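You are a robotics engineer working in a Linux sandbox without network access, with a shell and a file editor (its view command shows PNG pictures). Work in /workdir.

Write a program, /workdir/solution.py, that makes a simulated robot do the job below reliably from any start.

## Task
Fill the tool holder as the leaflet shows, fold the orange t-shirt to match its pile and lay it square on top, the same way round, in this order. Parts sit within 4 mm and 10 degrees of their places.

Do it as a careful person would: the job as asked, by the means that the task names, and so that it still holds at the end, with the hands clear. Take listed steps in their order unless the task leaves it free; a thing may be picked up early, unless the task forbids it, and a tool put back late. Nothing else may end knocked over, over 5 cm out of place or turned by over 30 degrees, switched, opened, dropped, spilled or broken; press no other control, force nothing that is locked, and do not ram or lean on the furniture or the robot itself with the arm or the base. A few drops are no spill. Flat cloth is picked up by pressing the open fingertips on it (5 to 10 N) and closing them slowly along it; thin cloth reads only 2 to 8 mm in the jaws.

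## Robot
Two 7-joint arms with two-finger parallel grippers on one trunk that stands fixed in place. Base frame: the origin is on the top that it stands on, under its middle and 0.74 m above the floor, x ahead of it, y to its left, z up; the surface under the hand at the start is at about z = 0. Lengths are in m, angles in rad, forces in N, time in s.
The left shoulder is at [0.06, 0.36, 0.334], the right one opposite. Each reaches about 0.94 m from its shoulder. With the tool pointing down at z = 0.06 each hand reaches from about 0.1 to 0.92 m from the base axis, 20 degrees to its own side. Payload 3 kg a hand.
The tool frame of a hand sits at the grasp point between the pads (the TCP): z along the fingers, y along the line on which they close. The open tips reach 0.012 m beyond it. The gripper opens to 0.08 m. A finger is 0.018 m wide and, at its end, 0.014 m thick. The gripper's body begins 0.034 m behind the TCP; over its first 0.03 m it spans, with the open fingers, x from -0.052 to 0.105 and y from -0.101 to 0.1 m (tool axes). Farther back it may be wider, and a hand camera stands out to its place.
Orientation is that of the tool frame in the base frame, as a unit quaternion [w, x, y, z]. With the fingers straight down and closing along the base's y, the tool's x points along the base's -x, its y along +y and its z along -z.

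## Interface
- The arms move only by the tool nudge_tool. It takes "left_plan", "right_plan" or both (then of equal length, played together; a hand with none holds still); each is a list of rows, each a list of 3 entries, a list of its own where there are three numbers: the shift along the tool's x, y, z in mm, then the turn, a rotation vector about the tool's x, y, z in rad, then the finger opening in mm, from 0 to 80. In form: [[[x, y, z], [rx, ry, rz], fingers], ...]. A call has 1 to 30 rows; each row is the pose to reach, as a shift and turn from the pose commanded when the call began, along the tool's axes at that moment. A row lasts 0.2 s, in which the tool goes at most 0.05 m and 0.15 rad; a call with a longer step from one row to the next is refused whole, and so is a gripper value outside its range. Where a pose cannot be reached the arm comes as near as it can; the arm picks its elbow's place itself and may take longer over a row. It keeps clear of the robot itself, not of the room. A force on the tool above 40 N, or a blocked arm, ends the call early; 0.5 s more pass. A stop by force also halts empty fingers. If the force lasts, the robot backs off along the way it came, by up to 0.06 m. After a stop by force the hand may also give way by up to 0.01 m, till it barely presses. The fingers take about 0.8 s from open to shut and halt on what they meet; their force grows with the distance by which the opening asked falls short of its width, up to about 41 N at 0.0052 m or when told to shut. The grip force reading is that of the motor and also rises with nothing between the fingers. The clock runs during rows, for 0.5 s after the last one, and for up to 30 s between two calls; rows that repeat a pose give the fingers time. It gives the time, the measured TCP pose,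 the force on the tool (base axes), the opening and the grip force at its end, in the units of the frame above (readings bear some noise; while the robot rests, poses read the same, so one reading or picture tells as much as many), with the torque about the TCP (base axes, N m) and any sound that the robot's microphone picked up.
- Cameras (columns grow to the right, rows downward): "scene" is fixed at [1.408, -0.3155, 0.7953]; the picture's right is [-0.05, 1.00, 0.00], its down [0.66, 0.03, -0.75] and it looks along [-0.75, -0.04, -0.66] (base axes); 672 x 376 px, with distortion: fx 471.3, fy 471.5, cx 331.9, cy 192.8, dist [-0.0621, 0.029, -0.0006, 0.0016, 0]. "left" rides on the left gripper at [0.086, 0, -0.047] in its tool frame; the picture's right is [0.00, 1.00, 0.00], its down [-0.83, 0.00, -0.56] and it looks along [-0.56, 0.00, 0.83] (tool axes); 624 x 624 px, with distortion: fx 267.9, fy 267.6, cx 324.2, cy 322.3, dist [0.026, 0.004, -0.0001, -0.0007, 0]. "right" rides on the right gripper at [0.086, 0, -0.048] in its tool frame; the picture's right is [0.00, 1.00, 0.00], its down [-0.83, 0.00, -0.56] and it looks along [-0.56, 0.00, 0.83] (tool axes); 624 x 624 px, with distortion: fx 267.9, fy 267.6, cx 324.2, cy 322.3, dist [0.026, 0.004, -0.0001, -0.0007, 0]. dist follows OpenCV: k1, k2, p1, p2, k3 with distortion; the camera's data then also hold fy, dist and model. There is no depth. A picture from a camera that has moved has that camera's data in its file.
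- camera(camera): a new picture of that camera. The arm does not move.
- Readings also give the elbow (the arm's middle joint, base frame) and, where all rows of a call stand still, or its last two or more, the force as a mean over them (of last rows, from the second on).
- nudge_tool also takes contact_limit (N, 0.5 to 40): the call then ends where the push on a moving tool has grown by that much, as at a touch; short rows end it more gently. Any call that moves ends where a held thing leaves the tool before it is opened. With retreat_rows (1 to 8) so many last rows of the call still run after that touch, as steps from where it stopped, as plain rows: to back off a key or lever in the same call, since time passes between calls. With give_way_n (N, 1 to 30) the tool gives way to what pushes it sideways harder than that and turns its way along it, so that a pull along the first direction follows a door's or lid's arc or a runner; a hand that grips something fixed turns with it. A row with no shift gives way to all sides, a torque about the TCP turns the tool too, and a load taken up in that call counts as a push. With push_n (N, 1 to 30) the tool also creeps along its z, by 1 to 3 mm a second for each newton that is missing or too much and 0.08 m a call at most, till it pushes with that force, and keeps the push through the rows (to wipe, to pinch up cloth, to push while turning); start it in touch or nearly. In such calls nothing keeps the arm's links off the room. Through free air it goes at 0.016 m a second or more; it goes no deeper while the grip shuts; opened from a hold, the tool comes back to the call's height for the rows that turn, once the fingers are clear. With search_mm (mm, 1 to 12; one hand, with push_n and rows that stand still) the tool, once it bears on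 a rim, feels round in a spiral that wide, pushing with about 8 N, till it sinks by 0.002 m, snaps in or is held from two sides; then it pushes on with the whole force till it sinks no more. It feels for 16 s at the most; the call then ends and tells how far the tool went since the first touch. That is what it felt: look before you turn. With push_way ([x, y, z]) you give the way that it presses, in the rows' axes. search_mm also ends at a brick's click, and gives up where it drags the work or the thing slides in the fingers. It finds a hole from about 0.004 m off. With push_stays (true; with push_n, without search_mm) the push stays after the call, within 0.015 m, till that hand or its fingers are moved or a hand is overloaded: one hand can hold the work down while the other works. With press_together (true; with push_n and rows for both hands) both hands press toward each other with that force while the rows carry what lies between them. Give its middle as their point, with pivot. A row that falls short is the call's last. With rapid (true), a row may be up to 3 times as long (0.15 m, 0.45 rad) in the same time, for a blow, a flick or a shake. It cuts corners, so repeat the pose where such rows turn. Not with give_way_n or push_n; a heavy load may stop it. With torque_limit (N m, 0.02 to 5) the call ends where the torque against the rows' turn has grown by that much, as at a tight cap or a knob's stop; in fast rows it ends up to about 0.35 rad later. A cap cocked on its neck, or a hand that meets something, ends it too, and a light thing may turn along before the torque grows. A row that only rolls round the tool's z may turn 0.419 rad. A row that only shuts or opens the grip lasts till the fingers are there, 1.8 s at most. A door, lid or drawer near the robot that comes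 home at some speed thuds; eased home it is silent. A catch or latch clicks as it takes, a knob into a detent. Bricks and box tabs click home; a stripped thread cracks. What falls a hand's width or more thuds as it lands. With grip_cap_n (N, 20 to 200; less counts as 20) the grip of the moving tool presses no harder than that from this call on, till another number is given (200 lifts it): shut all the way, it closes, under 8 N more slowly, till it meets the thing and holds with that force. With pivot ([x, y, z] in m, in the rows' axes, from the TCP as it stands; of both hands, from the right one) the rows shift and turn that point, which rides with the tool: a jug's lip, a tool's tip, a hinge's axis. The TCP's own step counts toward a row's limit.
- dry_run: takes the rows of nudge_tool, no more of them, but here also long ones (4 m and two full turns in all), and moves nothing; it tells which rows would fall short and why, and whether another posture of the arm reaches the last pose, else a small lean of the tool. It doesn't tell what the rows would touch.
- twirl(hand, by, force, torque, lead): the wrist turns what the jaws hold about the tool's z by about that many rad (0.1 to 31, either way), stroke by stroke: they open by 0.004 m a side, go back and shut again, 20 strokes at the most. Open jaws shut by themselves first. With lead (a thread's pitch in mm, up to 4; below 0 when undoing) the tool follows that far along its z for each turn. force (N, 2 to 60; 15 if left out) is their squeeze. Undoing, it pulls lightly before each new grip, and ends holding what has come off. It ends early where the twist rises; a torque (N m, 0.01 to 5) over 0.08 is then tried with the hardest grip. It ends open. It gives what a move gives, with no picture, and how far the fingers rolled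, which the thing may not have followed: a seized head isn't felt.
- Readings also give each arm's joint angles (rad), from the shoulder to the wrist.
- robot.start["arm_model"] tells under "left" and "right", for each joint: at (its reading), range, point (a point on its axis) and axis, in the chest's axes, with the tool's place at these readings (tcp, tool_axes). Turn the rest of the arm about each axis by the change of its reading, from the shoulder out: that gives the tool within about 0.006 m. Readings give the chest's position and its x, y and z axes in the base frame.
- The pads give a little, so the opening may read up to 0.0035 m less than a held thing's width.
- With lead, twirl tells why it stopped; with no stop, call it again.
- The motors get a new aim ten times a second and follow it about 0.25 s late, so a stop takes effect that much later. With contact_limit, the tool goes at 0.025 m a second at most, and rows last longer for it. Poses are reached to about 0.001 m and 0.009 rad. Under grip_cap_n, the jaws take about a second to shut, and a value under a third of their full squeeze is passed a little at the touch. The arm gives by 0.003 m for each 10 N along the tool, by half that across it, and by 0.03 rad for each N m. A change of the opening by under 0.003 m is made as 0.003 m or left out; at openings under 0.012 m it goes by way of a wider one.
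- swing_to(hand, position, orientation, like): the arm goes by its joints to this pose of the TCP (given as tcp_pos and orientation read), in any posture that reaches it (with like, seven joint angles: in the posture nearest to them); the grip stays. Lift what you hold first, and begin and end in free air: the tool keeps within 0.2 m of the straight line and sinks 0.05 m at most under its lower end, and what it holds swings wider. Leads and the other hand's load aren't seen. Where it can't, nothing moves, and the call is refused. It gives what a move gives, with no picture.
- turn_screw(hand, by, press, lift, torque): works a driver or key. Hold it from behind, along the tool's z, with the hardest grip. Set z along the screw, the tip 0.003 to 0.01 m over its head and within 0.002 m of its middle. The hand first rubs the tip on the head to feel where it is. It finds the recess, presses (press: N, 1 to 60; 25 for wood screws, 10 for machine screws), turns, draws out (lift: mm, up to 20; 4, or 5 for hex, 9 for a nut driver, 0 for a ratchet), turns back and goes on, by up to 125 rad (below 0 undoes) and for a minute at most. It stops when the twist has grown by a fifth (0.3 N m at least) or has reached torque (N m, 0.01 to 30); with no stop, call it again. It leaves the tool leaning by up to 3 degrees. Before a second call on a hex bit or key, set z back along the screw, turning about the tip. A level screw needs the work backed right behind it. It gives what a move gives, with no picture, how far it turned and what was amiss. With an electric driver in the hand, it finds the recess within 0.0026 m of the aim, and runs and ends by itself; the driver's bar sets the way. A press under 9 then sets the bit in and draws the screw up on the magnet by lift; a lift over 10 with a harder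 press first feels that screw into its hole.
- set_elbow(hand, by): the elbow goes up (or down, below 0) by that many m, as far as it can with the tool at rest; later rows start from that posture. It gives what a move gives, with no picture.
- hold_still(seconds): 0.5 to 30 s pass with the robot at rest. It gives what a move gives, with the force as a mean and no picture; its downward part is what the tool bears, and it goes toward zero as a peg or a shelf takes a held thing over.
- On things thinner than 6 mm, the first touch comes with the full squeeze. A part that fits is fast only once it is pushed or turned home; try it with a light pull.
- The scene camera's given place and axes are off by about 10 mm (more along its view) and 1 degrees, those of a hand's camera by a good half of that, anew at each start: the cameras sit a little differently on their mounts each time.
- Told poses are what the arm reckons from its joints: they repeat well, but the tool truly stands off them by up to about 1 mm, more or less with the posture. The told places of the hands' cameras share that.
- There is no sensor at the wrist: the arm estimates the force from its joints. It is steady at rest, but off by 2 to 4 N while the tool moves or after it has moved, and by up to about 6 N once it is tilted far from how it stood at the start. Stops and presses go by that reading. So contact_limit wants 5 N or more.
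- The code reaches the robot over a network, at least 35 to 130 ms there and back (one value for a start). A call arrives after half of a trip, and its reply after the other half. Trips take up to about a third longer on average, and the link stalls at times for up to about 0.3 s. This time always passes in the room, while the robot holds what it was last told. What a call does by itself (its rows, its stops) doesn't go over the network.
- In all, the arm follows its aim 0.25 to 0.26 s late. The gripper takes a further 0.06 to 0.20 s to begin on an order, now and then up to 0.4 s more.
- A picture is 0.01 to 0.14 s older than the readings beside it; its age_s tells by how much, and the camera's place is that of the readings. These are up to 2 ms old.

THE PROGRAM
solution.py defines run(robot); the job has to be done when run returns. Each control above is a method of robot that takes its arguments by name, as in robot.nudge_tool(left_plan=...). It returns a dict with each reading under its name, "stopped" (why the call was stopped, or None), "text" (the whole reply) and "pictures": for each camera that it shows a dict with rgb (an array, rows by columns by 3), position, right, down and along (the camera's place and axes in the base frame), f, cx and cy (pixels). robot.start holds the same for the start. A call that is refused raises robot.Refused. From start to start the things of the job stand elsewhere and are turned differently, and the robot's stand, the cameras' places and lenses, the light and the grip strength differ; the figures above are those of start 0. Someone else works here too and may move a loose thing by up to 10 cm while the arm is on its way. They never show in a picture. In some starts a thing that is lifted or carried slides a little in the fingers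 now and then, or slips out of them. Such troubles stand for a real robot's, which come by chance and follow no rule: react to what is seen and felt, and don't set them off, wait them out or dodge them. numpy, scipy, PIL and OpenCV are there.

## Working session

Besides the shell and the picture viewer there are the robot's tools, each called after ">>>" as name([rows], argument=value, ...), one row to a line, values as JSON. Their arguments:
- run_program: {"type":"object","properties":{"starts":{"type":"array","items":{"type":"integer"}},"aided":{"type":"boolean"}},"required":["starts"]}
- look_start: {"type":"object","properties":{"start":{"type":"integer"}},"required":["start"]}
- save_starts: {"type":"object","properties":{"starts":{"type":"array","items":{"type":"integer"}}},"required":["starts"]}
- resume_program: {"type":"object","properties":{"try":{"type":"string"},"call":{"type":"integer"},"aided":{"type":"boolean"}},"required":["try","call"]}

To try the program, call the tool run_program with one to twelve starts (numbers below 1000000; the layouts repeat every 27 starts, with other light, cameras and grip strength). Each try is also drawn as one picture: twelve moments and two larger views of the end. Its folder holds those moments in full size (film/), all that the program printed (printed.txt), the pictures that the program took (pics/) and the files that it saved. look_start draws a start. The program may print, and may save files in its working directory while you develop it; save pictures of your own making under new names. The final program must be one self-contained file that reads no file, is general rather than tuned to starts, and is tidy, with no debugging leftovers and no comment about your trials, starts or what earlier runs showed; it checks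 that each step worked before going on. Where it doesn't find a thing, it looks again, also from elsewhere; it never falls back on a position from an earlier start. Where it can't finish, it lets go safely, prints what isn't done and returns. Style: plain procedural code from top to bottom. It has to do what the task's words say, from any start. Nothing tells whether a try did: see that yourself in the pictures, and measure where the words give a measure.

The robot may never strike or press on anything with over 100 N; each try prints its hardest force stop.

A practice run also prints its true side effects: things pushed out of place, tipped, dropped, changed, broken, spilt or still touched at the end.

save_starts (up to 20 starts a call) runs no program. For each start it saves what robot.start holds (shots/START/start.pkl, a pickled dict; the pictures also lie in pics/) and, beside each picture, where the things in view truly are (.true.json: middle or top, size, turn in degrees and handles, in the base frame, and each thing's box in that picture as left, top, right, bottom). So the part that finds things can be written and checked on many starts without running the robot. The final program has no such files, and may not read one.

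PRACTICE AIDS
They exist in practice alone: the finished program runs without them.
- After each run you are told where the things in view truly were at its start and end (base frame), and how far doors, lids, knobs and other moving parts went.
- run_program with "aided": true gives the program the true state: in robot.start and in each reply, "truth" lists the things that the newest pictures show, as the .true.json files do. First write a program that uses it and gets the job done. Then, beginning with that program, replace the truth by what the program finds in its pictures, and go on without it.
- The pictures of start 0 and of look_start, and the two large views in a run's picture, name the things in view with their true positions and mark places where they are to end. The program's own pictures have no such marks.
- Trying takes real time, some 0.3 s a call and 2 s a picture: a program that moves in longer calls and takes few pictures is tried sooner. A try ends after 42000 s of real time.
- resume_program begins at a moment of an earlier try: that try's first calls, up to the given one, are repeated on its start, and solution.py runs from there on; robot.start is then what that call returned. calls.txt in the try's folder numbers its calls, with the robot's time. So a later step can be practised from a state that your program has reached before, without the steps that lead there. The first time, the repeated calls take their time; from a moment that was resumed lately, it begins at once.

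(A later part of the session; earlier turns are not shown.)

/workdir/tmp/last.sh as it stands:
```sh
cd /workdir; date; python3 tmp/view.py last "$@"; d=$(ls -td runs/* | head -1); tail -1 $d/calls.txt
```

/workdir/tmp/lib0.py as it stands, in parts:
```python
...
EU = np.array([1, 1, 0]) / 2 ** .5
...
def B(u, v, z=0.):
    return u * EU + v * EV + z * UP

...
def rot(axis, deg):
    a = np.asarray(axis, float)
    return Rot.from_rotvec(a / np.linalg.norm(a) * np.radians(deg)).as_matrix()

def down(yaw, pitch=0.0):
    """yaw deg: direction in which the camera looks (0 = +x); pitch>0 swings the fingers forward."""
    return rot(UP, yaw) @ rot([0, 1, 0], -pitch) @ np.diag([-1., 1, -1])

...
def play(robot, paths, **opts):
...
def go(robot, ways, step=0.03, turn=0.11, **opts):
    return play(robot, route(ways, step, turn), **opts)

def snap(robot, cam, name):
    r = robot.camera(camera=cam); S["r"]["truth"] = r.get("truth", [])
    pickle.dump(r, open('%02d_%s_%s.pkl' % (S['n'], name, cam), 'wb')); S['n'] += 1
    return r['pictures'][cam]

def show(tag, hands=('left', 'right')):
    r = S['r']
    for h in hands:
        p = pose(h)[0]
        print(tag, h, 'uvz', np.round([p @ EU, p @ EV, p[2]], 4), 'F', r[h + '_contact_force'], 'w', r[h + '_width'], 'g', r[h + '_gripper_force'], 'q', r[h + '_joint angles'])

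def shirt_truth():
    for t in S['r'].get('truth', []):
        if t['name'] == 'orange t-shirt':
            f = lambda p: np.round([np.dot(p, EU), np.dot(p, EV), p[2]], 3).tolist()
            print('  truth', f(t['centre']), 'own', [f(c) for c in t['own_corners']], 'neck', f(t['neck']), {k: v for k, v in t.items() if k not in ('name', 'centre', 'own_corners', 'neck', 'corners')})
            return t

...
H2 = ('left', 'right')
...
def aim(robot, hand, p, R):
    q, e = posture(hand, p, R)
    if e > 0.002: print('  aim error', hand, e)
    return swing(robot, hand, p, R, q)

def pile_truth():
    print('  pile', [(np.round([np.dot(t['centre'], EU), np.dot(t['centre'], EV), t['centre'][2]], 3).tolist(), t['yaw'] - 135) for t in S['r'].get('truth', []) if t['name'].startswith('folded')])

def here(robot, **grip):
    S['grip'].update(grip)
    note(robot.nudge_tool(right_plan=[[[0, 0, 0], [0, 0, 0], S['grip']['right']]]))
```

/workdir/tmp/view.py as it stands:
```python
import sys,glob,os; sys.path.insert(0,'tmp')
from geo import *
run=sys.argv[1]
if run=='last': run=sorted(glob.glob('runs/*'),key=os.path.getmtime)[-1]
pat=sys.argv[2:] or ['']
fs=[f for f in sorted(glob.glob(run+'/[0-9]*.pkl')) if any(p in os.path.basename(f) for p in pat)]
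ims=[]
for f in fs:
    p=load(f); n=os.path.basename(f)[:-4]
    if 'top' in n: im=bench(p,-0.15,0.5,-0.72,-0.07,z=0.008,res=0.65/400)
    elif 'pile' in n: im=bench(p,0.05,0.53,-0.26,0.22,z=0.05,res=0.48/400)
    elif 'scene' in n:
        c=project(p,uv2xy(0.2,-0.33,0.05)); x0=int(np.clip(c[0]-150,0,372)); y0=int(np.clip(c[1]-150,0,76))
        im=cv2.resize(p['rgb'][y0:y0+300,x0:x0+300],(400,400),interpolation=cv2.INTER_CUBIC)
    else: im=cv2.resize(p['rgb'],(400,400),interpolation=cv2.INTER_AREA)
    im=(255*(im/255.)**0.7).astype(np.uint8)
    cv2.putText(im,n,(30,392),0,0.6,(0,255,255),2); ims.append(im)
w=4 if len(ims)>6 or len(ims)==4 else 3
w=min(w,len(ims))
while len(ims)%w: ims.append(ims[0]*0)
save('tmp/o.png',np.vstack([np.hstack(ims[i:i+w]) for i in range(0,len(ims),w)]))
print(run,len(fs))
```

View /workdir/tmp/o.png

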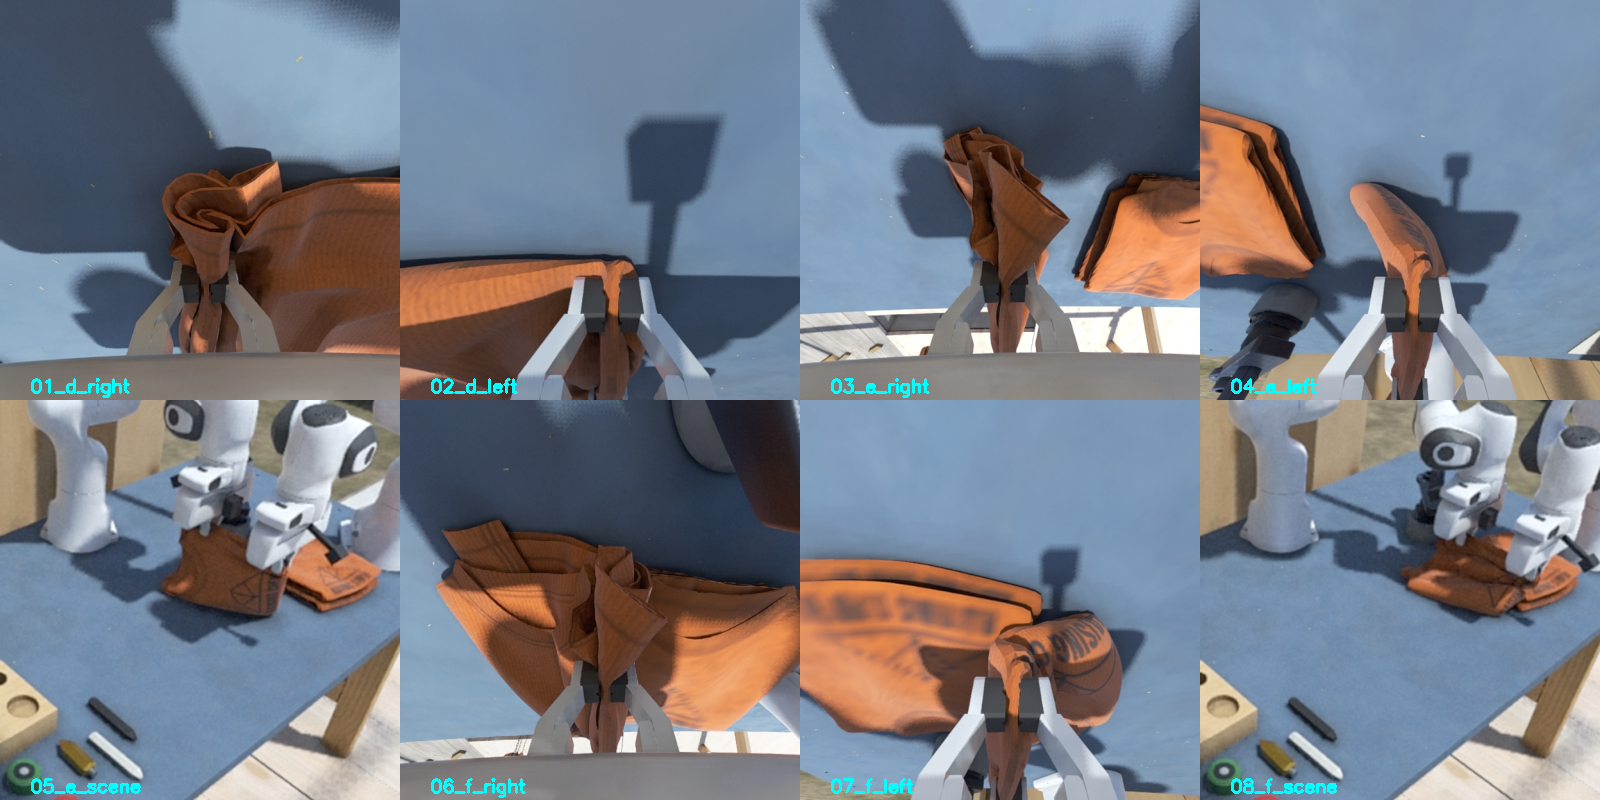

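```bash
cd /workdir; cat tmp/lib0.py > solution.py; cat >> solution.py <<'E'

def run(robot):
    here(robot, left=0, right=0)
    R = {'left': down(225), 'right': down(45)}
    U = {'left': 0.32, 'right': 0.15}
    rows_ = [(-0.075, 0.092, 7, 0), (-0.06, 0.092, 14, 0), (-0.045, 0.088, 19, 0), (-0.03, 0.08, 23, 0), (-0.03, 0.075, 23, 0)]
    play(robot, {h: [(B(U[h], v, z), rot(EU, a) @ R[h], w) for v, z, a, w in rows_] for h in H2})
    show('on'); snap(robot, 'right', 'g'); snap(robot, 'left', 'g'); shirt_truth()
    rows_ = [(-0.03, 0.075, 23, 15), (-0.027, 0.075, 24, 28), (-0.018, 0.075, 26, 30), (-0.008, 0.076, 29, 30), (0.002, 0.077, 32, 30), (0.012, 0.078, 35, 30), (0.02, 0.08, 37, 30)]
    play(robot, {h: [(B(U[h], v, z), rot(EU, a) @ R[h], w) for v, z, a, w in rows_] for h in H2})
    show('swept'); snap(robot, 'right', 'h'); snap(robot, 'left', 'h'); shirt_truth(); pile_truth()
    go(robot, {h: [(B(U[h], 0.015, 0.12),), (B(U[h] + (0.1 if h == 'left' else 0), -0.12, 0.22), R[h], 80)] for h in H2}, step=0.04)
    aim(robot, 'left', B(0.6, 0.0, 0.16), down(-150, 15))
    go(robot, {'right': [(B(0.23, -0.05, 0.28), down(135, -15))]}, step=0.045, turn=0.14)
    snap(robot, 'right', 'pile'); snap(robot, 'scene', 'i'); shirt_truth(); pile_truth()
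E
```

```text
(no output)
```

>>> resume_program(try="runs/026_start2", call=61, aided=true)

```text
start 2: the program ran to its end; ended at 124 s after 12 calls; force stops 0; side effects: none; picture: runs/027_start2/film.png
truly, at the start (base frame, m): chalk reel middle [0.88, -0.347, 0.016], turned 143.0 degrees; pocket tape middle [0.802, -0.402, 0.015], turned 140.0 degrees; plumb bob middle [0.751, -0.324, 0.013], turned 132.0 degrees; white crayon middle [0.741, -0.263, 0.009], turned 135.0 degrees; black crayon middle [0.661, -0.269, 0.009], turned 133.0 degrees; chalk flask middle [0.9, -0.477, 0.051], turned 157.0 degrees; orange t-shirt middle [0.418, -0.19, 0.002], its own corners (two of the hem, then the upper outer ends) [[0.473, 0.122, 0.002], [0.73, -0.136, 0.003], [0.522, -0.474, 0.003], [0.134, -0.086, 0.003]], the middle of its top edge [0.259, -0.349, 0.002], 100% lying open; tool holder leaflet middle [0.52, -0.769, 0.133], turned 137.0 degrees
truly, at the end (base frame, m): chalk reel middle [0.88, -0.347, 0.016], turned 143.0 degrees; pocket tape middle [0.802, -0.402, 0.015], turned 140.0 degrees; plumb bob middle [0.751, -0.324, 0.013], turned 132.0 degrees; white crayon middle [0.741, -0.263, 0.009], turned 135.0 degrees; black crayon middle [0.661, -0.269, 0.009], turned 133.0 degrees; chalk flask middle [0.9, -0.477, 0.051], turned 157.0 degrees; orange t-shirt middle [0.213, 0.106, 0.04], its own corners (two of the hem, then the upper outer ends) [[0.16, -0.038, 0.007], [0.103, 0.023, 0.035], [0.236, 0.038, 0.012], [0.177, 0.115, 0.055]], the middle of its top edge [0.151, 0.021, 0.042], 27% lying open; folded orange t-shirt middle [0.155, 0.171, 0.031], turned 132.0 degrees; folded orange t-shirt middle [0.165, 0.167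, 0.01], turned 128.0 degrees
on left uvz [ 0.3201 -0.0303  0.0743] F [-2.0, -0.1, 2.7] w 0.0058 g 16.2 q [0.632, -0.037, 0.073, 2.939, -0.051, 0.634, -1.609]
on right uvz [ 0.1505 -0.0299  0.0748] F [2.9, 1.0, 2.3] w 0.0065 g 11.6 q [0.344, 0.469, 0.909, 2.669, -0.01, 0.012, 0.389]
  truth [0.226, -0.085, 0.041] own [[0.089, -0.148, 0.006], [0.088, -0.065, 0.043], [0.197, -0.145, 0.01], [0.205, -0.049, 0.053]] neck [0.125, -0.11, 0.029] {'top_z': 0.088, 'lies_open': 0.23}
swept left uvz [0.3203 0.0198 0.0806] F [0.2, 1.3, 1.5] w 0.0298 g 0.3 q [0.625, -0.021, 0.073, 2.92, -0.059, 0.89, -1.602]
swept right uvz [0.149  0.0196 0.0811] F [1.3, -1.6, 1.7] w 0.0284 g 0.1 q [0.222, 0.742, 1.026, 2.634, -0.056, -0.122, 0.321]
  truth [0.226, -0.074, 0.039] own [[0.086, -0.14, 0.007], [0.089, -0.057, 0.035], [0.194, -0.14, 0.013], [0.206, -0.044, 0.053]] neck [0.122, -0.091, 0.043] {'top_z': 0.069, 'lies_open': 0.26}
  pile [([0.231, 0.011, 0.031], -3.0), ([0.235, 0.001, 0.01], -7.0)]
  truth [0.226, -0.076, 0.04] own [[0.086, -0.14, 0.007], [0.089, -0.057, 0.035], [0.194, -0.14, 0.012], [0.206, -0.044, 0.055]] neck [0.122, -0.092, 0.042] {'top_z': 0.075, 'lies_open': 0.27}
  pile [([0.231, 0.011, 0.031], -3.0), ([0.235, 0.001, 0.01], -7.0)]
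```

```bash
cd /workdir; sh tmp/last.sh
```

```text
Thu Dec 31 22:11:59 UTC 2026
runs/027_start2 6
73 124.2 s camera
```

View /workdir/tmp/o.png

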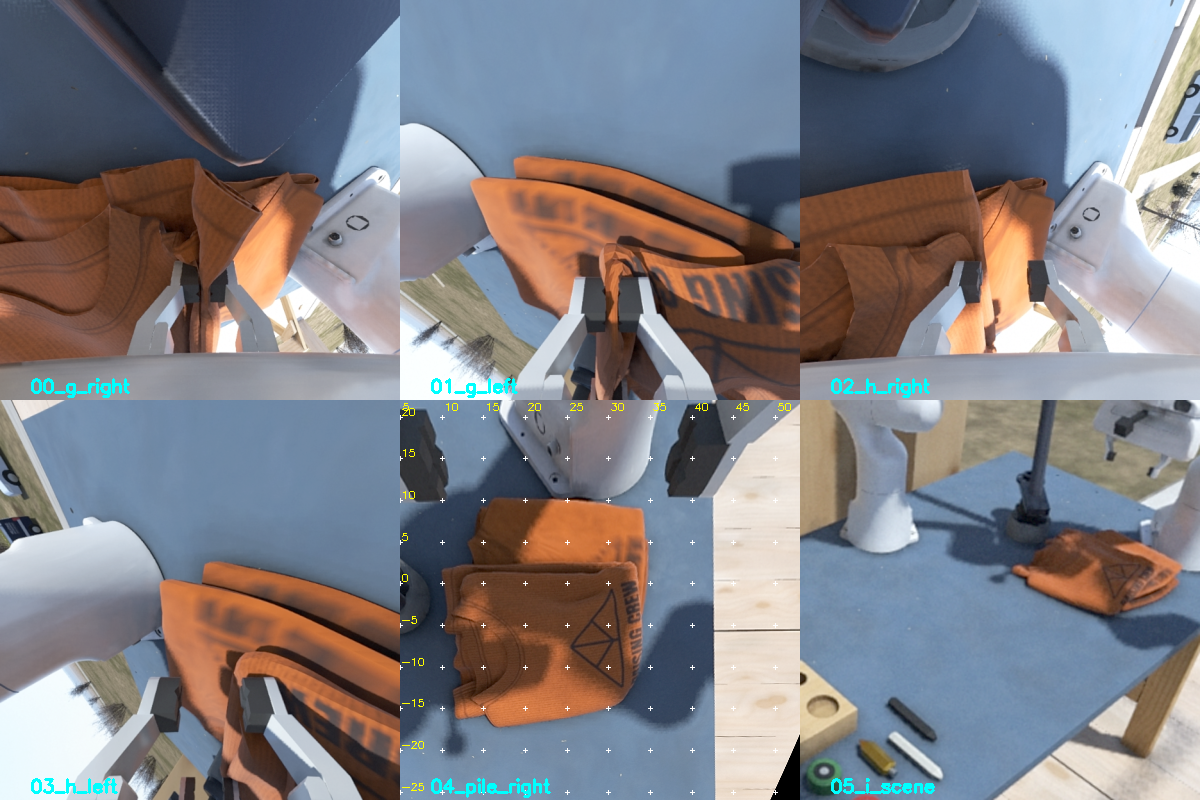

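```bash
cd /workdir; ls; ls tmp; ls runs | tail -50; cat tmp/lib0.py
```

```text
pics
runs
shots
solution.py
start0
tmp
G.npy
a.py
cal.py
data.py
fitgeo.py
geo.py
kin.py
kin2.py
last.sh
lib0.py
mounts.pkl
o.png
o2.png
raw.py
sheet.py
sheet0.png
sheet1.png
sheet2.png
view.py
vis.py
002_start1
004_start0
005_start2
006_start2
007_start2
008_start2
009_start2
010_start2
011_start2
012_start2
013_start2
014_start2
015_start0
015_start1
016_start10
016_start11
016_start12
016_start13
016_start2
016_start3
016_start4
016_start5
016_start6
016_start7
016_start8
016_start9
017_start14
017_start15
017_start16
017_start17
017_start18
017_start19
017_start20
017_start21
017_start22
017_start23
017_start24
017_start25
018_start2
019_start2
020_start2
021_start2
022_start2
023_start2
024_start2
025_start2
026_start2
027_start2
import numpy as np, cv2, pickle
from scipy.spatial.transform import Rotation as Rot

S = {'grip': {'left': 80., 'right': 80.}, 'n': 0}
EU = np.array([1, 1, 0]) / 2 ** .5
EV = np.array([-1, 1, 0]) / 2 ** .5
UP = np.array([0, 0, 1.])

def B(u, v, z=0.):
    return u * EU + v * EV + z * UP

def note(r):
    S['r'] = r
    return r

def pose(hand):
    r = S['r']
    w, x, y, z = r[hand + '_orientation']
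    return np.array(r[hand + '_tcp_pos'], float), Rot.from_quat([x, y, z, w]).as_matrix()

def rot(axis, deg):
    a = np.asarray(axis, float)
    return Rot.from_rotvec(a / np.linalg.norm(a) * np.radians(deg)).as_matrix()

def down(yaw, pitch=0.0):
    """yaw deg: direction in which the camera looks (0 = +x); pitch>0 swings the fingers forward."""
    return rot(UP, yaw) @ rot([0, 1, 0], -pitch) @ np.diag([-1., 1, -1])

def swing(robot, hand, p, R, like=None):
    x, y, z, w = Rot.from_matrix(R).as_quat()
    kw = {} if like is None else {'like': [float(v) for v in like]}
    return note(robot.swing_to(hand=hand, position=[float(v) for v in p], orientation=[float(w), float(x), float(y), float(z)], **kw))

def rows(hand, path):
    p0, R0 = pose(hand)
    return [[(R0.T @ (p - p0) * 1000).tolist(), Rot.from_matrix(R0.T @ R).as_rotvec().tolist(), float(w)] for p, R, w in path]

def play(robot, paths, **opts):
    n = len(next(iter(paths.values())))
    for i in range(0, n, 30):
        r = note(robot.nudge_tool(**{h + '_plan': rows(h, p[i:i + 30]) for h, p in paths.items()}, **opts))
        for h, p in paths.items():
            S['grip'][h] = p[i:i + 30][-1][2]
        if r['stopped']:
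            print('  stopped:', r['stopped'])
            break
    else:
        for h, p in paths.items():
            e = np.linalg.norm(pose(h)[0] - p[-1][0]); a = Rot.from_matrix(pose(h)[1].T @ p[-1][1]).magnitude()
            if (e > 0.004 or a > 0.04) and 'push_n' not in opts:
                print('  short', h, round(e, 4), round(a, 3), [l for l in r['text'].split('\n') if 'short' in l], r[h + '_joint angles'])
    return r

def route(ways, step=0.03, turn=0.11):
    """ways: {hand: [(p, R or None, width or None), ...]}, equally long."""
    last = {h: (*pose(h), S['grip'][h]) for h in ways}
    paths = {h: [] for h in ways}
    for k in range(len(next(iter(ways.values())))):
        goal, n = {}, 1
        for h in ways:
            g = list(ways[h][k]) + [None] * (3 - len(ways[h][k]))
            goal[h] = [last[h][i] if g[i] is None else g[i] for i in range(3)]
            n = max(n, np.ceil(np.linalg.norm(goal[h][0] - last[h][0]) / step), np.ceil(Rot.from_matrix(last[h][1].T @ goal[h][1]).magnitude() / turn))
        for h in ways:
            (p0, R0, w0), (p1, R1, w1) = last[h], goal[h]
            rv = Rot.from_matrix(R0.T @ R1).as_rotvec()
            for t in np.arange(1, n + 1) / n:
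                paths[h].append((p0 + t * (p1 - p0), R0 @ Rot.from_rotvec(t * rv).as_matrix(), w1))
            last[h] = goal[h]
    return paths

def go(robot, ways, step=0.03, turn=0.11, **opts):
    return play(robot, route(ways, step, turn), **opts)

def snap(robot, cam, name):
    r = robot.camera(camera=cam); S["r"]["truth"] = r.get("truth", [])
    pickle.dump(r, open('%02d_%s_%s.pkl' % (S['n'], name, cam), 'wb')); S['n'] += 1
    return r['pictures'][cam]

def show(tag, hands=('left', 'right')):
    r = S['r']
    for h in hands:
        p = pose(h)[0]
        print(tag, h, 'uvz', np.round([p @ EU, p @ EV, p[2]], 4), 'F', r[h + '_contact_force'], 'w', r[h + '_width'], 'g', r[h + '_gripper_force'], 'q', r[h + '_joint angles'])

def shirt_truth():
    for t in S['r'].get('truth', []):
        if t['name'] == 'orange t-shirt':
            f = lambda p: np.round([np.dot(p, EU), np.dot(p, EV), p[2]], 3).tolist()
            print('  truth', f(t['centre']), 'own', [f(c) for c in t['own_corners']], 'neck', f(t['neck']), {k: v for k, v in t.items() if k not in ('name', 'centre', 'own_corners', 'neck', 'corners')})
            return t

def pinch(robot, hands, force=7, rate=4):
    for h in hands:
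        p, R = pose(h)
        go(robot, {h: [(p - UP * 0.03,)]}, step=0.003, contact_limit=5)
        show('touch', [h])
        p, R = pose(h)
        w = S['grip'][h]
        ws = [w] * 4 + list(np.arange(w - rate, 3, -rate)) + [0] * 4
        play(robot, {h: [(p, R, x) for x in ws]}, push_n=force, push_way=(R.T @ -UP).tolist())
        show('pinch', [h])

H2 = ('left', 'right')

def grab(robot, spots, w=32, z=0.0125, hover=0.03, keep=1.0):
    """spots: {hand: (edge point, outward unit vector, R, bite)}; inner finger stays (keep=1)."""
    ways = {h: [(e - o * (bite - w / 2000) + UP * hover, R, w)] for h, (e, o, R, bite) in spots.items()}
    go(robot, ways, step=0.045, turn=0.14)
    paths = {}
    for h, (e, o, R, bite) in spots.items():
        c = e - o * (bite - w / 2000)
        zz = z[h] if isinstance(z, dict) else z
        paths[h] = [(c + UP * (zz + dz), R, w) for dz in (0.008, 0.003, 0, 0)]
        paths[h] += [(c - o * keep * (w - x) / 2000 + UP * zz, R, x) for x in list(np.arange(w - 5, 3, -5)) + [0, 0, 0]]
    play(robot, paths)
    show('grab', list(spots))

def dry(robot, paths):
    r = robot.dry_run(**{h + '_plan': rows(h, p) for h, p in paths.items()})
    return {k: v for k, v in r.items() if 'short' in k}, r['text']

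ARM = {'left': {'at': [0.42708, 0.31015, 0.10367, 1.82457, -0.0363, 1.00985, 0.54524], 'range': [[-2.86234, 2.86234], [-1.72788, 1.72788], [-2.86234, 2.86234], [0.10472, 3.03687], [-2.86234, 2.86234], [-0.57596, 3.12414], [-3.64774, 2.07694]], 'point': [[0.06, 0.36, 0.0], [0.06, 0.36, 0.0], [0.1478, 0.32, 0.301], [0.2154, 0.2799, 0.2759], [0.5322, 0.0911, 0.141], [0.5322, 0.0911, 0.141], [0.6073, 0.0454, 0.0339]], 'axis': [[0.0, 0.0, -1.0], [0.4143, 0.9102, 0.0], [-0.2778, 0.1264, -0.9523], [0.5017, 0.8645, -0.0316], [-0.7232, 0.4392, 0.533], [0.5186, 0.855, -0.0008], [0.0013, 0.0002, 1.0]], 'tcp': [0.6072, 0.0454, -0.0661], 'tool_axes': [[-1.0, -0.0001, 0.0013], [-0.0001, 1.0, -0.0002], [-0.0013, -0.0002, -1.0]]}, 'right': {'at': [0.01449, 0.3187, -0.01571, 1.81165, 0.00611, 1.01212, -0.00419], 'range': [[-2.86234, 2.86234], [-1.72788, 1.72788], [-2.86234, 2.86234], [0.10472, 3.03687], [-2.86234, 2.86234], [-0.57596, 3.12414], [-3.64774, 2.07694]], 'point': [[0.06, -0.36, 0.0], [0.06, -0.36, 0.0], [0.159, -0.3586, 0.3001], [0.2373, -0.3587, 0.2743], [0.6066, -0.3595, 0.1404], [0.6066, -0.3595, 0.1404], [0.6945, -0.3598, 0.0334]], 'axis': [[0.0, 0.0, 1.0], [-0.0145, 0.9999, 0.0], [0.3132, 0.0045, 0.9497], [0.0004, 1.0, -0.0049], [0.8476, -0.0029, -0.5307], [0.0037, 1.0, 0.0003], [-0.0007, 0.0003, -1.0]], 'tcp': [0.6944, -0.3598, -0.0666], 'tool_axes': [[-1.0, -0.0006, 0.0007], [-0.0006, 1.0, 0.0003], [-0.0007, 0.0003, -1.0]]}}
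CHEST = np.array([0, 0, 0.334])

def fk(hand, q):
    m = ARM[hand]; R = np.eye(3); t = CHEST; pts = []; ax = []
    for p, a, d in zip(np.array(m['point']), np.array(m['axis']), q - np.array(m['at'])):
        pts.append(R @ p + t); ax.append(R @ a)
        Ri = cv2.Rodrigues(a / np.linalg.norm(a) * d)[0]
        t = t + R @ (p - Ri @ p); R = R @ Ri
    return R @ np.array(m['tcp']) + t, R @ np.array(m['tool_axes']).T, np.array(pts), np.array(ax)

def ik(hand, p, R, q0, margin=0.05, n=80):
    lo, hi = np.array(ARM[hand]['range']).T + [[margin], [-margin]]
    lo[3], hi[3] = 0.5, 2.85
    q = np.clip(np.array(q0, float), lo, hi)
    for k in range(n):
        P, Q, pts, ax = fk(hand, q)
        e = np.r_[p - P, 0.3 * cv2.Rodrigues(R @ Q.T)[0].ravel()]
        if np.linalg.norm(e) < 2e-4: break
        J = np.vstack([np.cross(ax, P - pts).T, 0.3 * ax.T])
        free = np.array([1, 1, 0.3, 1, 1, 1, 1.])
        for _ in range(3):
            Jf = J * free
            dq = free * (Jf.T @ np.linalg.solve(Jf @ Jf.T + 1e-4 * np.eye(6), e))
            bad = ((q <= lo) & (dq < 0)) | ((q >= hi) & (dq > 0))
            if not bad.any(): break
            free[bad] = 0
        q = np.clip(q + dq * min(1, 0.4 / np.abs(dq).max()), lo, hi)
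    return q, np.linalg.norm(e)

def posture(hand, p, R):
    side = ARM[hand]['axis'][0][2]
    d = p - 0.21 * R[:, 2] - ARM[hand]['point'][0]
    bearing = np.arctan2(d[1], d[0])
    tries = [ik(hand, p, R, [side * bearing, 0.3, 0, 2.0, 0, 0.9, q7]) for q7 in (-0.8, -2.8, 1.2)]
    return min(tries, key=lambda t: max(t[1], 1e-3) + 1e-4 * (abs(t[0][2]) + abs(t[0][4])))

def aim(robot, hand, p, R):
    q, e = posture(hand, p, R)
    if e > 0.002: print('  aim error', hand, e)
    return swing(robot, hand, p, R, q)

def pile_truth():
    print('  pile', [(np.round([np.dot(t['centre'], EU), np.dot(t['centre'], EV), t['centre'][2]], 3).tolist(), t['yaw'] - 135) for t in S['r'].get('truth', []) if t['name'].startswith('folded')])

def here(robot, **grip):
    S['grip'].update(grip)
    note(robot.nudge_tool(right_plan=[[[0, 0, 0], [0, 0, 0], S['grip']['right']]]))
```

```bash
cd /workdir; cat tmp/vis.py; cat tmp/cal.py; cat tmp/geo.py; cat tmp/data.py; cat tmp/last.sh; cat tmp/raw.py
```

```text
import numpy as np, cv2
from scipy.optimize import least_squares
from scipy.ndimage import map_coordinates, gaussian_filter1d
EU=np.array([1,1,0])/2**.5; EV=np.array([-1,1,0])/2**.5; UP=np.array([0,0,1.])
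def view(p,mount):
    """camera place and axes with the mount correction"""
    A=np.array([p['right'],p['down'],p['along']],float)
    return dict(p,place=p['position']+mount[:3]@A,axes=cv2.Rodrigues(np.array(mount[3:6],float))[0]@A)
def project(c,P):
    q=(np.asarray(P,float)-c['place'])@c['axes'].T
    z=np.maximum(q[...,2],1e-3); x=q[...,0]/z; y=q[...,1]/z
    k1,k2,p1,p2,k3=c['dist']; r2=np.minimum(x*x+y*y,4)
    d=1+r2*(k1+r2*(k2+r2*k3))
    return np.stack([(x*d+2*p1*x*y+p2*(r2+2*x*x))*c['f']+c['cx'],(y*d+p1*(r2+2*y*y)+2*p2*x*y)*c['fy']+c['cy']],-1)
def sample(im,uv):
    return cv2.remap(im,uv[...,0].astype(np.float32),uv[...,1].astype(np.float32),cv2.INTER_LINEAR)
def clear(uv):
    x,y=uv[...,0],uv[...,1]
    return (x>6)&(x<617)&(y>6)&(y<515)&((y<380)|(abs(x-324)<65))
def edges(c,P,T,reach):
    uv=project(c,P); t=project(c,P+1e-3*T)-uv; t/=np.linalg.norm(t,axis=1,keepdims=True)+1e-9
    n=np.c_[t[:,1],-t[:,0]]
    s=np.arange(-reach-2,reach+2.1,0.5)
    im=c['rgb'].astype(np.float32)
    prof=sum(sample(im,uv[:,None]+s[None,:,None]*n[:,None]+k*t[:,None]) for k in (-1,0,1))/3
    g=np.linalg.norm(gaussian_filter1d(prof,1.5,axis=1,order=1),axis=2)
    rel=g/(np.linalg.norm(gaussian_filter1d(prof,6,axis=1),axis=2)+25)
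    peak=(g>=np.roll(g,1,1))&(g>np.roll(g,-1,1))&(abs(s)<=reach)
    score=rel*peak*(1-0.5*(s/reach)**2)
    i=np.clip(score.argmax(1),1,len(s)-2); k=np.arange(len(P))
    a,b,d=g[k,i-1],g[k,i],g[k,i+1]
    off=s[i]+0.25*(a-d)/np.minimum(a-2*b+d,-1e-6)
    ok=(score[k,i]>0.02)&clear(uv)
    return uv+off[:,None]*n,n,ok
import sys; sys.path.insert(0,'/workdir/tmp')
from vis import *; from data import *
BLOCK=np.array([0.0775,0.110,0.050])
HOLES={'white crayon':(-0.0425,-0.0851,0.0101),'black crayon':(-0.0425,-0.0381,0.0101),'plumb bob':(-0.0425,0.015,0.0147),'chalk flask':(-0.0425,0.075,0.0186),'pocket tape':(0.0375,0.070,0.0266)}
POCKET=(0.0375,-0.0203,0.027,-0.093,0.009)
def holder_outline():
    A,Bh,H=BLOCK; loops=[]
    t=np.linspace(0.04,0.96,24)[:,None]
    c=np.array([(-A,-Bh),(A,-Bh),(A,Bh),(-A,Bh)])
    curves=[c[i-1]+t*(c[i]-c[i-1]) for i in range(4)]
    w=np.linspace(0,2*np.pi,21)[:-1]; ring=np.c_[np.cos(w),np.sin(w)]
    curves+=[np.array([a,b])+r*ring for a,b,r in HOLES.values()]
    a,b,r,e,half=POCKET
    curves.append(np.array([a,b])+r*ring[:11])
    curves+=[np.linspace((a+s*r*.95,b-r*.31),(a+s*half,e),10)[1:-1] for s in (-1,1)]
    P=np.vstack(curves); T=np.vstack([np.gradient(k,axis=0,edge_order=2) for k in curves]); T/=np.linalg.norm(T,axis=1,keepdims=True)
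    return np.c_[P,np.full(len(P),H)],np.c_[T,np.zeros(len(P))]
PT=holder_outline()
def spin(a): return np.array([[np.cos(a),-np.sin(a),0],[np.sin(a),np.cos(a),0],[0,0,1]])
def placed(h): return PT[0]@spin(h[2]).T+[h[0],h[1],0],PT[1]@spin(h[2]).T
def coarse(c,centre,span,yaws):
    res=0.002; n=int((span+0.15)/res)
    g=np.stack(np.meshgrid(np.arange(-n,n+1),np.arange(-n,n+1)),-1)*res
    uv=project(c,np.dstack([g+centre[:2],np.full(g.shape[:2],BLOCK[2])]))
    im=np.log(sample(cv2.GaussianBlur(c['rgb'],(0,0),0.8),uv).astype(np.float32)+12)
    ok=clear(uv)
    wood=np.clip((im[...,0]-im[...,2])/0.25,-1,1)*ok
    L=im.mean(2); dark=np.clip((cv2.GaussianBlur(L,(0,0),7)-cv2.GaussianBlur(L,(0,0),1.5))/0.3,-1,1)*ok
    best=(-9,None)
    for yaw in yaws:
        ab=g[n-75:n+76,n-75:n+76]@spin(yaw)[:2,:2]
        d=(abs(ab)-BLOCK[:2]).max(2)
        rim=((d<0)&(d>-0.015))*1.-((d>0.005)&(d<0.02)); holes=0
        for a,b,r in list(HOLES.values())[:4]:
            k=np.hypot(ab[...,0]-a,ab[...,1]-b)<r*.7; holes=holes+k/k.sum()/4
        sc=(cv2.filter2D(wood,-1,rim/abs(rim).sum())+cv2.filter2D(dark,-1,holes))[75:-75,75:-75]
        y,x=np.unravel_index(sc.argmax(),sc.shape)
        if sc[y,x]>best[0]: best=(sc[y,x],np.r_[g[y+75,x+75]+centre[:2],yaw])
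    return best
SIG=np.array([.006,.006,.01,.01,.01,.01])
def calibrate(pics,h,say=False):
    seen=[]
    for p in pics:
        c=view(p,np.zeros(6)); sc,k=coarse(c,h,0.04,h[2]+np.radians([-4,-2,0,2,4]))
        seen.append(project(c,np.r_[k[:2],BLOCK[2]]))
    f=lambda x:np.concatenate([project(view(p,x),np.r_[x[6:8],BLOCK[2]])-uv for p,uv in zip(pics,seen)]+[x[:6]/SIG*3])
    x=np.r_[least_squares(f,np.r_[np.zeros(6),h[:2]],x_scale=0.01).x,h[2]]
    for reach in (12,9,6,4,3,2):
        obs=[edges(view(p,x),*placed(x[6:]),reach) for p in pics]
        def f(x):
            P=placed(x[6:])[0]
            return np.concatenate([((project(view(p,x),P)-uv)*n).sum(1)[ok] for p,(uv,n,ok) in zip(pics,obs)]+[x[:6]/SIG*0.3])
        s=least_squares(f,x,loss='cauchy',f_scale=max(0.4,reach/6),x_scale=0.01); x=s.x
    return x,np.sum(abs(s.fun)<0.7)/len(pics)/len(PT[0])
if __name__=='__main__':
    import pickle; out={}
    for s in range(26):
        pics=[pic(s,n) for n in ('over','holder-45','holder45','holder135')]
        sc,h=coarse(view(pics[0],np.zeros(6)),np.array([0.7,-0.45]),0.2,np.radians(np.arange(0,360,5)))
        x,q=calibrate(pics,h); out[s]=x
        print(s,round(sc,2),np.round(x[:6]*1000,1),np.round([x[6:8]@EU[:2],x[6:8]@EV[:2]],4),round(np.degrees(x[8]),2),round(q,2))
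    pickle.dump(out,open('tmp/mounts.pkl','wb'))
import numpy as np, cv2, pickle
def K(p): return np.array([[p['f'],0,p['cx']],[0,p.get('fy',p['f']),p['cy']],[0,0,1.]])
def axes(p): return np.array([p['right'],p['down'],p['along']],float)
def project(p,P):
    P=np.asarray(P,float); sh=P.shape[:-1]
    c=(P.reshape(-1,3)-p['position'])@axes(p).T
    z=np.maximum(c[:,2],1e-3); x=c[:,0]/z; y=c[:,1]/z
    k1,k2,p1,p2,k3=p['dist']; r2=np.minimum(x*x+y*y,4)
    d=1+k1*r2+k2*r2**2+k3*r2**3
    u=(x*d+2*p1*x*y+p2*(r2+2*x*x))*p['f']+p['cx']; v=(y*d+p1*(r2+2*y*y)+2*p2*x*y)*p['fy']+p['cy']
    return np.stack([u,v],-1).reshape(*sh,2)
def rays(p,uv):
    uv=np.asarray(uv,float).reshape(-1,1,2)
    n=cv2.undistortPoints(uv,K(p),np.array(p['dist'],float)).reshape(-1,2)
    return np.c_[n,np.ones(len(n))]@axes(p)
def onplane(p,uv,z):
    d=rays(p,uv); t=(z-p['position'][2])/d[:,2]
    return p['position']+d*t[:,None]
def ortho(p,o,ex,ey,w,h,res):
    i,j=np.meshgrid(np.arange(w),np.arange(h))
    P=np.array(o)+i[...,None]*res*np.array(ex)+j[...,None]*res*np.array(ey)
    uv=project(p,P).astype(np.float32)
    return cv2.remap(p['rgb'],uv[...,0],uv[...,1],cv2.INTER_CUBIC)
def load(f,cam=None):
    r=pickle.load(open(f,'rb'))
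    return r['pictures'][cam] if cam else list(r['pictures'].values())[0]
def save(f,im): cv2.imwrite(f,np.ascontiguousarray(im[...,::-1]) if im.ndim==3 else im)
EU=np.array([1,1,0])/2**.5; EV=np.array([-1,1,0])/2**.5
def uv2xy(u,v,z=0): return u*EU+v*EV+np.array([0,0,z])
def bench(p,u0,u1,v0,v1,z=0.003,res=0.001,grid=0.05):
    """top view: columns u, rows -v"""
    im=ortho(p,uv2xy(u0,v1,z),EU,-EV,int(round((u1-u0)/res)),int(round((v1-v0)/res)),res).copy()
    if grid:
        for u in np.arange(np.ceil(u0/grid-1e-6)*grid,u1,grid):
            x=int(round((u-u0)/res)); cv2.putText(im,'%d'%round(u*100),(x+2,10),0,0.35,(255,255,0),1)
            for v in np.arange(np.ceil(v0/grid-1e-6)*grid,v1,grid):
                y=int(round((v1-v)/res)); cv2.drawMarker(im,(x,y),(255,255,255),0,4,1)
        for v in np.arange(np.ceil(v0/grid-1e-6)*grid,v1,grid):
            y=int(round((v1-v)/res)); cv2.putText(im,'%d'%round(v*100),(1,y-2),0,0.35,(255,255,0),1)
    return im
import glob,pickle,numpy as np,os
def rundir(s):
    return [d for d in glob.glob('/workdir/runs/01[567]_start%d'%s)][0]
def pic(s,name):
    f=glob.glob(rundir(s)+'/[0-9]*_'+name+'*.pkl')[0]
    r=pickle.load(open(f,'rb')); p=list(r['pictures'].values())[0]; p['truth']=r.get('truth',[])
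    return p
def truth(s):
    return {t['name']:t for n in ('over_right','shirt_right','pile_left','clear_scene') for t in pic(s,n)['truth']}
cd /workdir; date; python3 tmp/view.py last "$@"; d=$(ls -td runs/* | head -1); tail -1 $d/calls.txt
import sys,glob,os; sys.path.insert(0,'tmp')
from geo import *
run=sys.argv[1]; size=int(sys.argv[2]); pat=sys.argv[3:] or ['']
fs=[f for f in sorted(glob.glob(run+'/[0-9]*.pkl')) if any(p in os.path.basename(f) for p in pat)]
ims=[]
for f in fs:
    p=load(f); im=p['rgb']
    if im.shape[0]!=im.shape[1]: im=cv2.copyMakeBorder(im,0,im.shape[1]-im.shape[0],0,0,0)
    im=cv2.resize(im,(size,size),interpolation=cv2.INTER_AREA)
    cv2.putText(im,f.split('/')[1][4:]+' '+os.path.basename(f)[:-4],(5,size-8),0,0.45,(0,255,255),1); ims.append(im)
w=min(len(ims),1700//size)
while len(ims)%w: ims.append(ims[0]*0)
save('tmp/o.png',np.vstack([np.hstack(ims[i:i+w]) for i in range(0,len(ims),w)]))
```

```bash
cd /workdir; ls start0/pics; cat runs/026_start2/solution.py | sed -n '/^def run/,$p'; cat runs/027_start2/solution.py | sed -n '/^def run/,$p'
```

```text
000_left.json
000_left.png
000_right.json
000_right.png
000_scene.json
000_scene.png
def run(robot):
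    here(robot, left=70, right=70)
    W = 56
    R = {'left': down(225), 'right': down(45)}
    e = -0.452
    C = {'left': B(0.247, e + W / 2000 - 0.004), 'right': B(0.083, e + W / 2000 - 0.004)}
    go(robot, {'left': [(B(0.35, -0.2, 0.25),)]}, step=0.045)
    aim(robot, 'right', C['right'] + UP * 0.1, R['right'])
    aim(robot, 'left', C['left'] + UP * 0.1 + EU * 0.04, R['left'])
    go(robot, {h: [(C[h] + UP * 0.045, None, W)] for h in H2})
    go(robot, {h: [(C[h] + UP * 0.018,)] for h in H2}, step=0.008)
    show('touch'); snap(robot, 'right', 'b')
    play(robot, {h: [(C[h] + UP * 0.018 + EV * (W - max(w, 12)) / 2000, R[h], w) for w in list(range(W - 6, 7, -6)) + [0, 0, 0]] for h in H2})
    show('shut'); snap(robot, 'right', 'd'); snap(robot, 'left', 'd')
    C = {h: C[h] + EV * (W - 12) / 2000 + EU * (0.003 if h == 'left' else -0.003) for h in H2}
    d = 0.16
    paths = {h: [(C[h] + B(0.07 * (a / np.pi), d - d * np.cos(a), 0.03 + 0.06 * a / np.pi + 0.62 * d * np.sin(a)), R[h], 0) for a in np.linspace(0, np.pi, 19)] for h in H2}
    play(robot, {h: p[:10] for h, p in paths.items()})
    snap(robot, 'right', 'e'); snap(robot, 'left', 'e'); snap(robot, 'scene', 'e'); shirt_truth()
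    play(robot, {h: p[10:] for h, p in paths.items()})
    show('over'); snap(robot, 'right', 'f'); snap(robot, 'left', 'f'); snap(robot, 'scene', 'f'); shirt_truth()
def run(robot):
    here(robot, left=0, right=0)
    R = {'left': down(225), 'right': down(45)}
    U = {'left': 0.32, 'right': 0.15}
    rows_ = [(-0.075, 0.092, 7, 0), (-0.06, 0.092, 14, 0), (-0.045, 0.088, 19, 0), (-0.03, 0.08, 23, 0), (-0.03, 0.075, 23, 0)]
    play(robot, {h: [(B(U[h], v, z), rot(EU, a) @ R[h], w) for v, z, a, w in rows_] for h in H2})
    show('on'); snap(robot, 'right', 'g'); snap(robot, 'left', 'g'); shirt_truth()
    rows_ = [(-0.03, 0.075, 23, 15), (-0.027, 0.075, 24, 28), (-0.018, 0.075, 26, 30), (-0.008, 0.076, 29, 30), (0.002, 0.077, 32, 30), (0.012, 0.078, 35, 30), (0.02, 0.08, 37, 30)]
    play(robot, {h: [(B(U[h], v, z), rot(EU, a) @ R[h], w) for v, z, a, w in rows_] for h in H2})
    show('swept'); snap(robot, 'right', 'h'); snap(robot, 'left', 'h'); shirt_truth(); pile_truth()
    go(robot, {h: [(B(U[h], 0.015, 0.12),), (B(U[h] + (0.1 if h == 'left' else 0), -0.12, 0.22), R[h], 80)] for h in H2}, step=0.04)
    aim(robot, 'left', B(0.6, 0.0, 0.16), down(-150, 15))
    go(robot, {'right': [(B(0.23, -0.05, 0.28), down(135, -15))]}, step=0.045, turn=0.14)
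    snap(robot, 'right', 'pile'); snap(robot, 'scene', 'i'); shirt_truth(); pile_truth()
```

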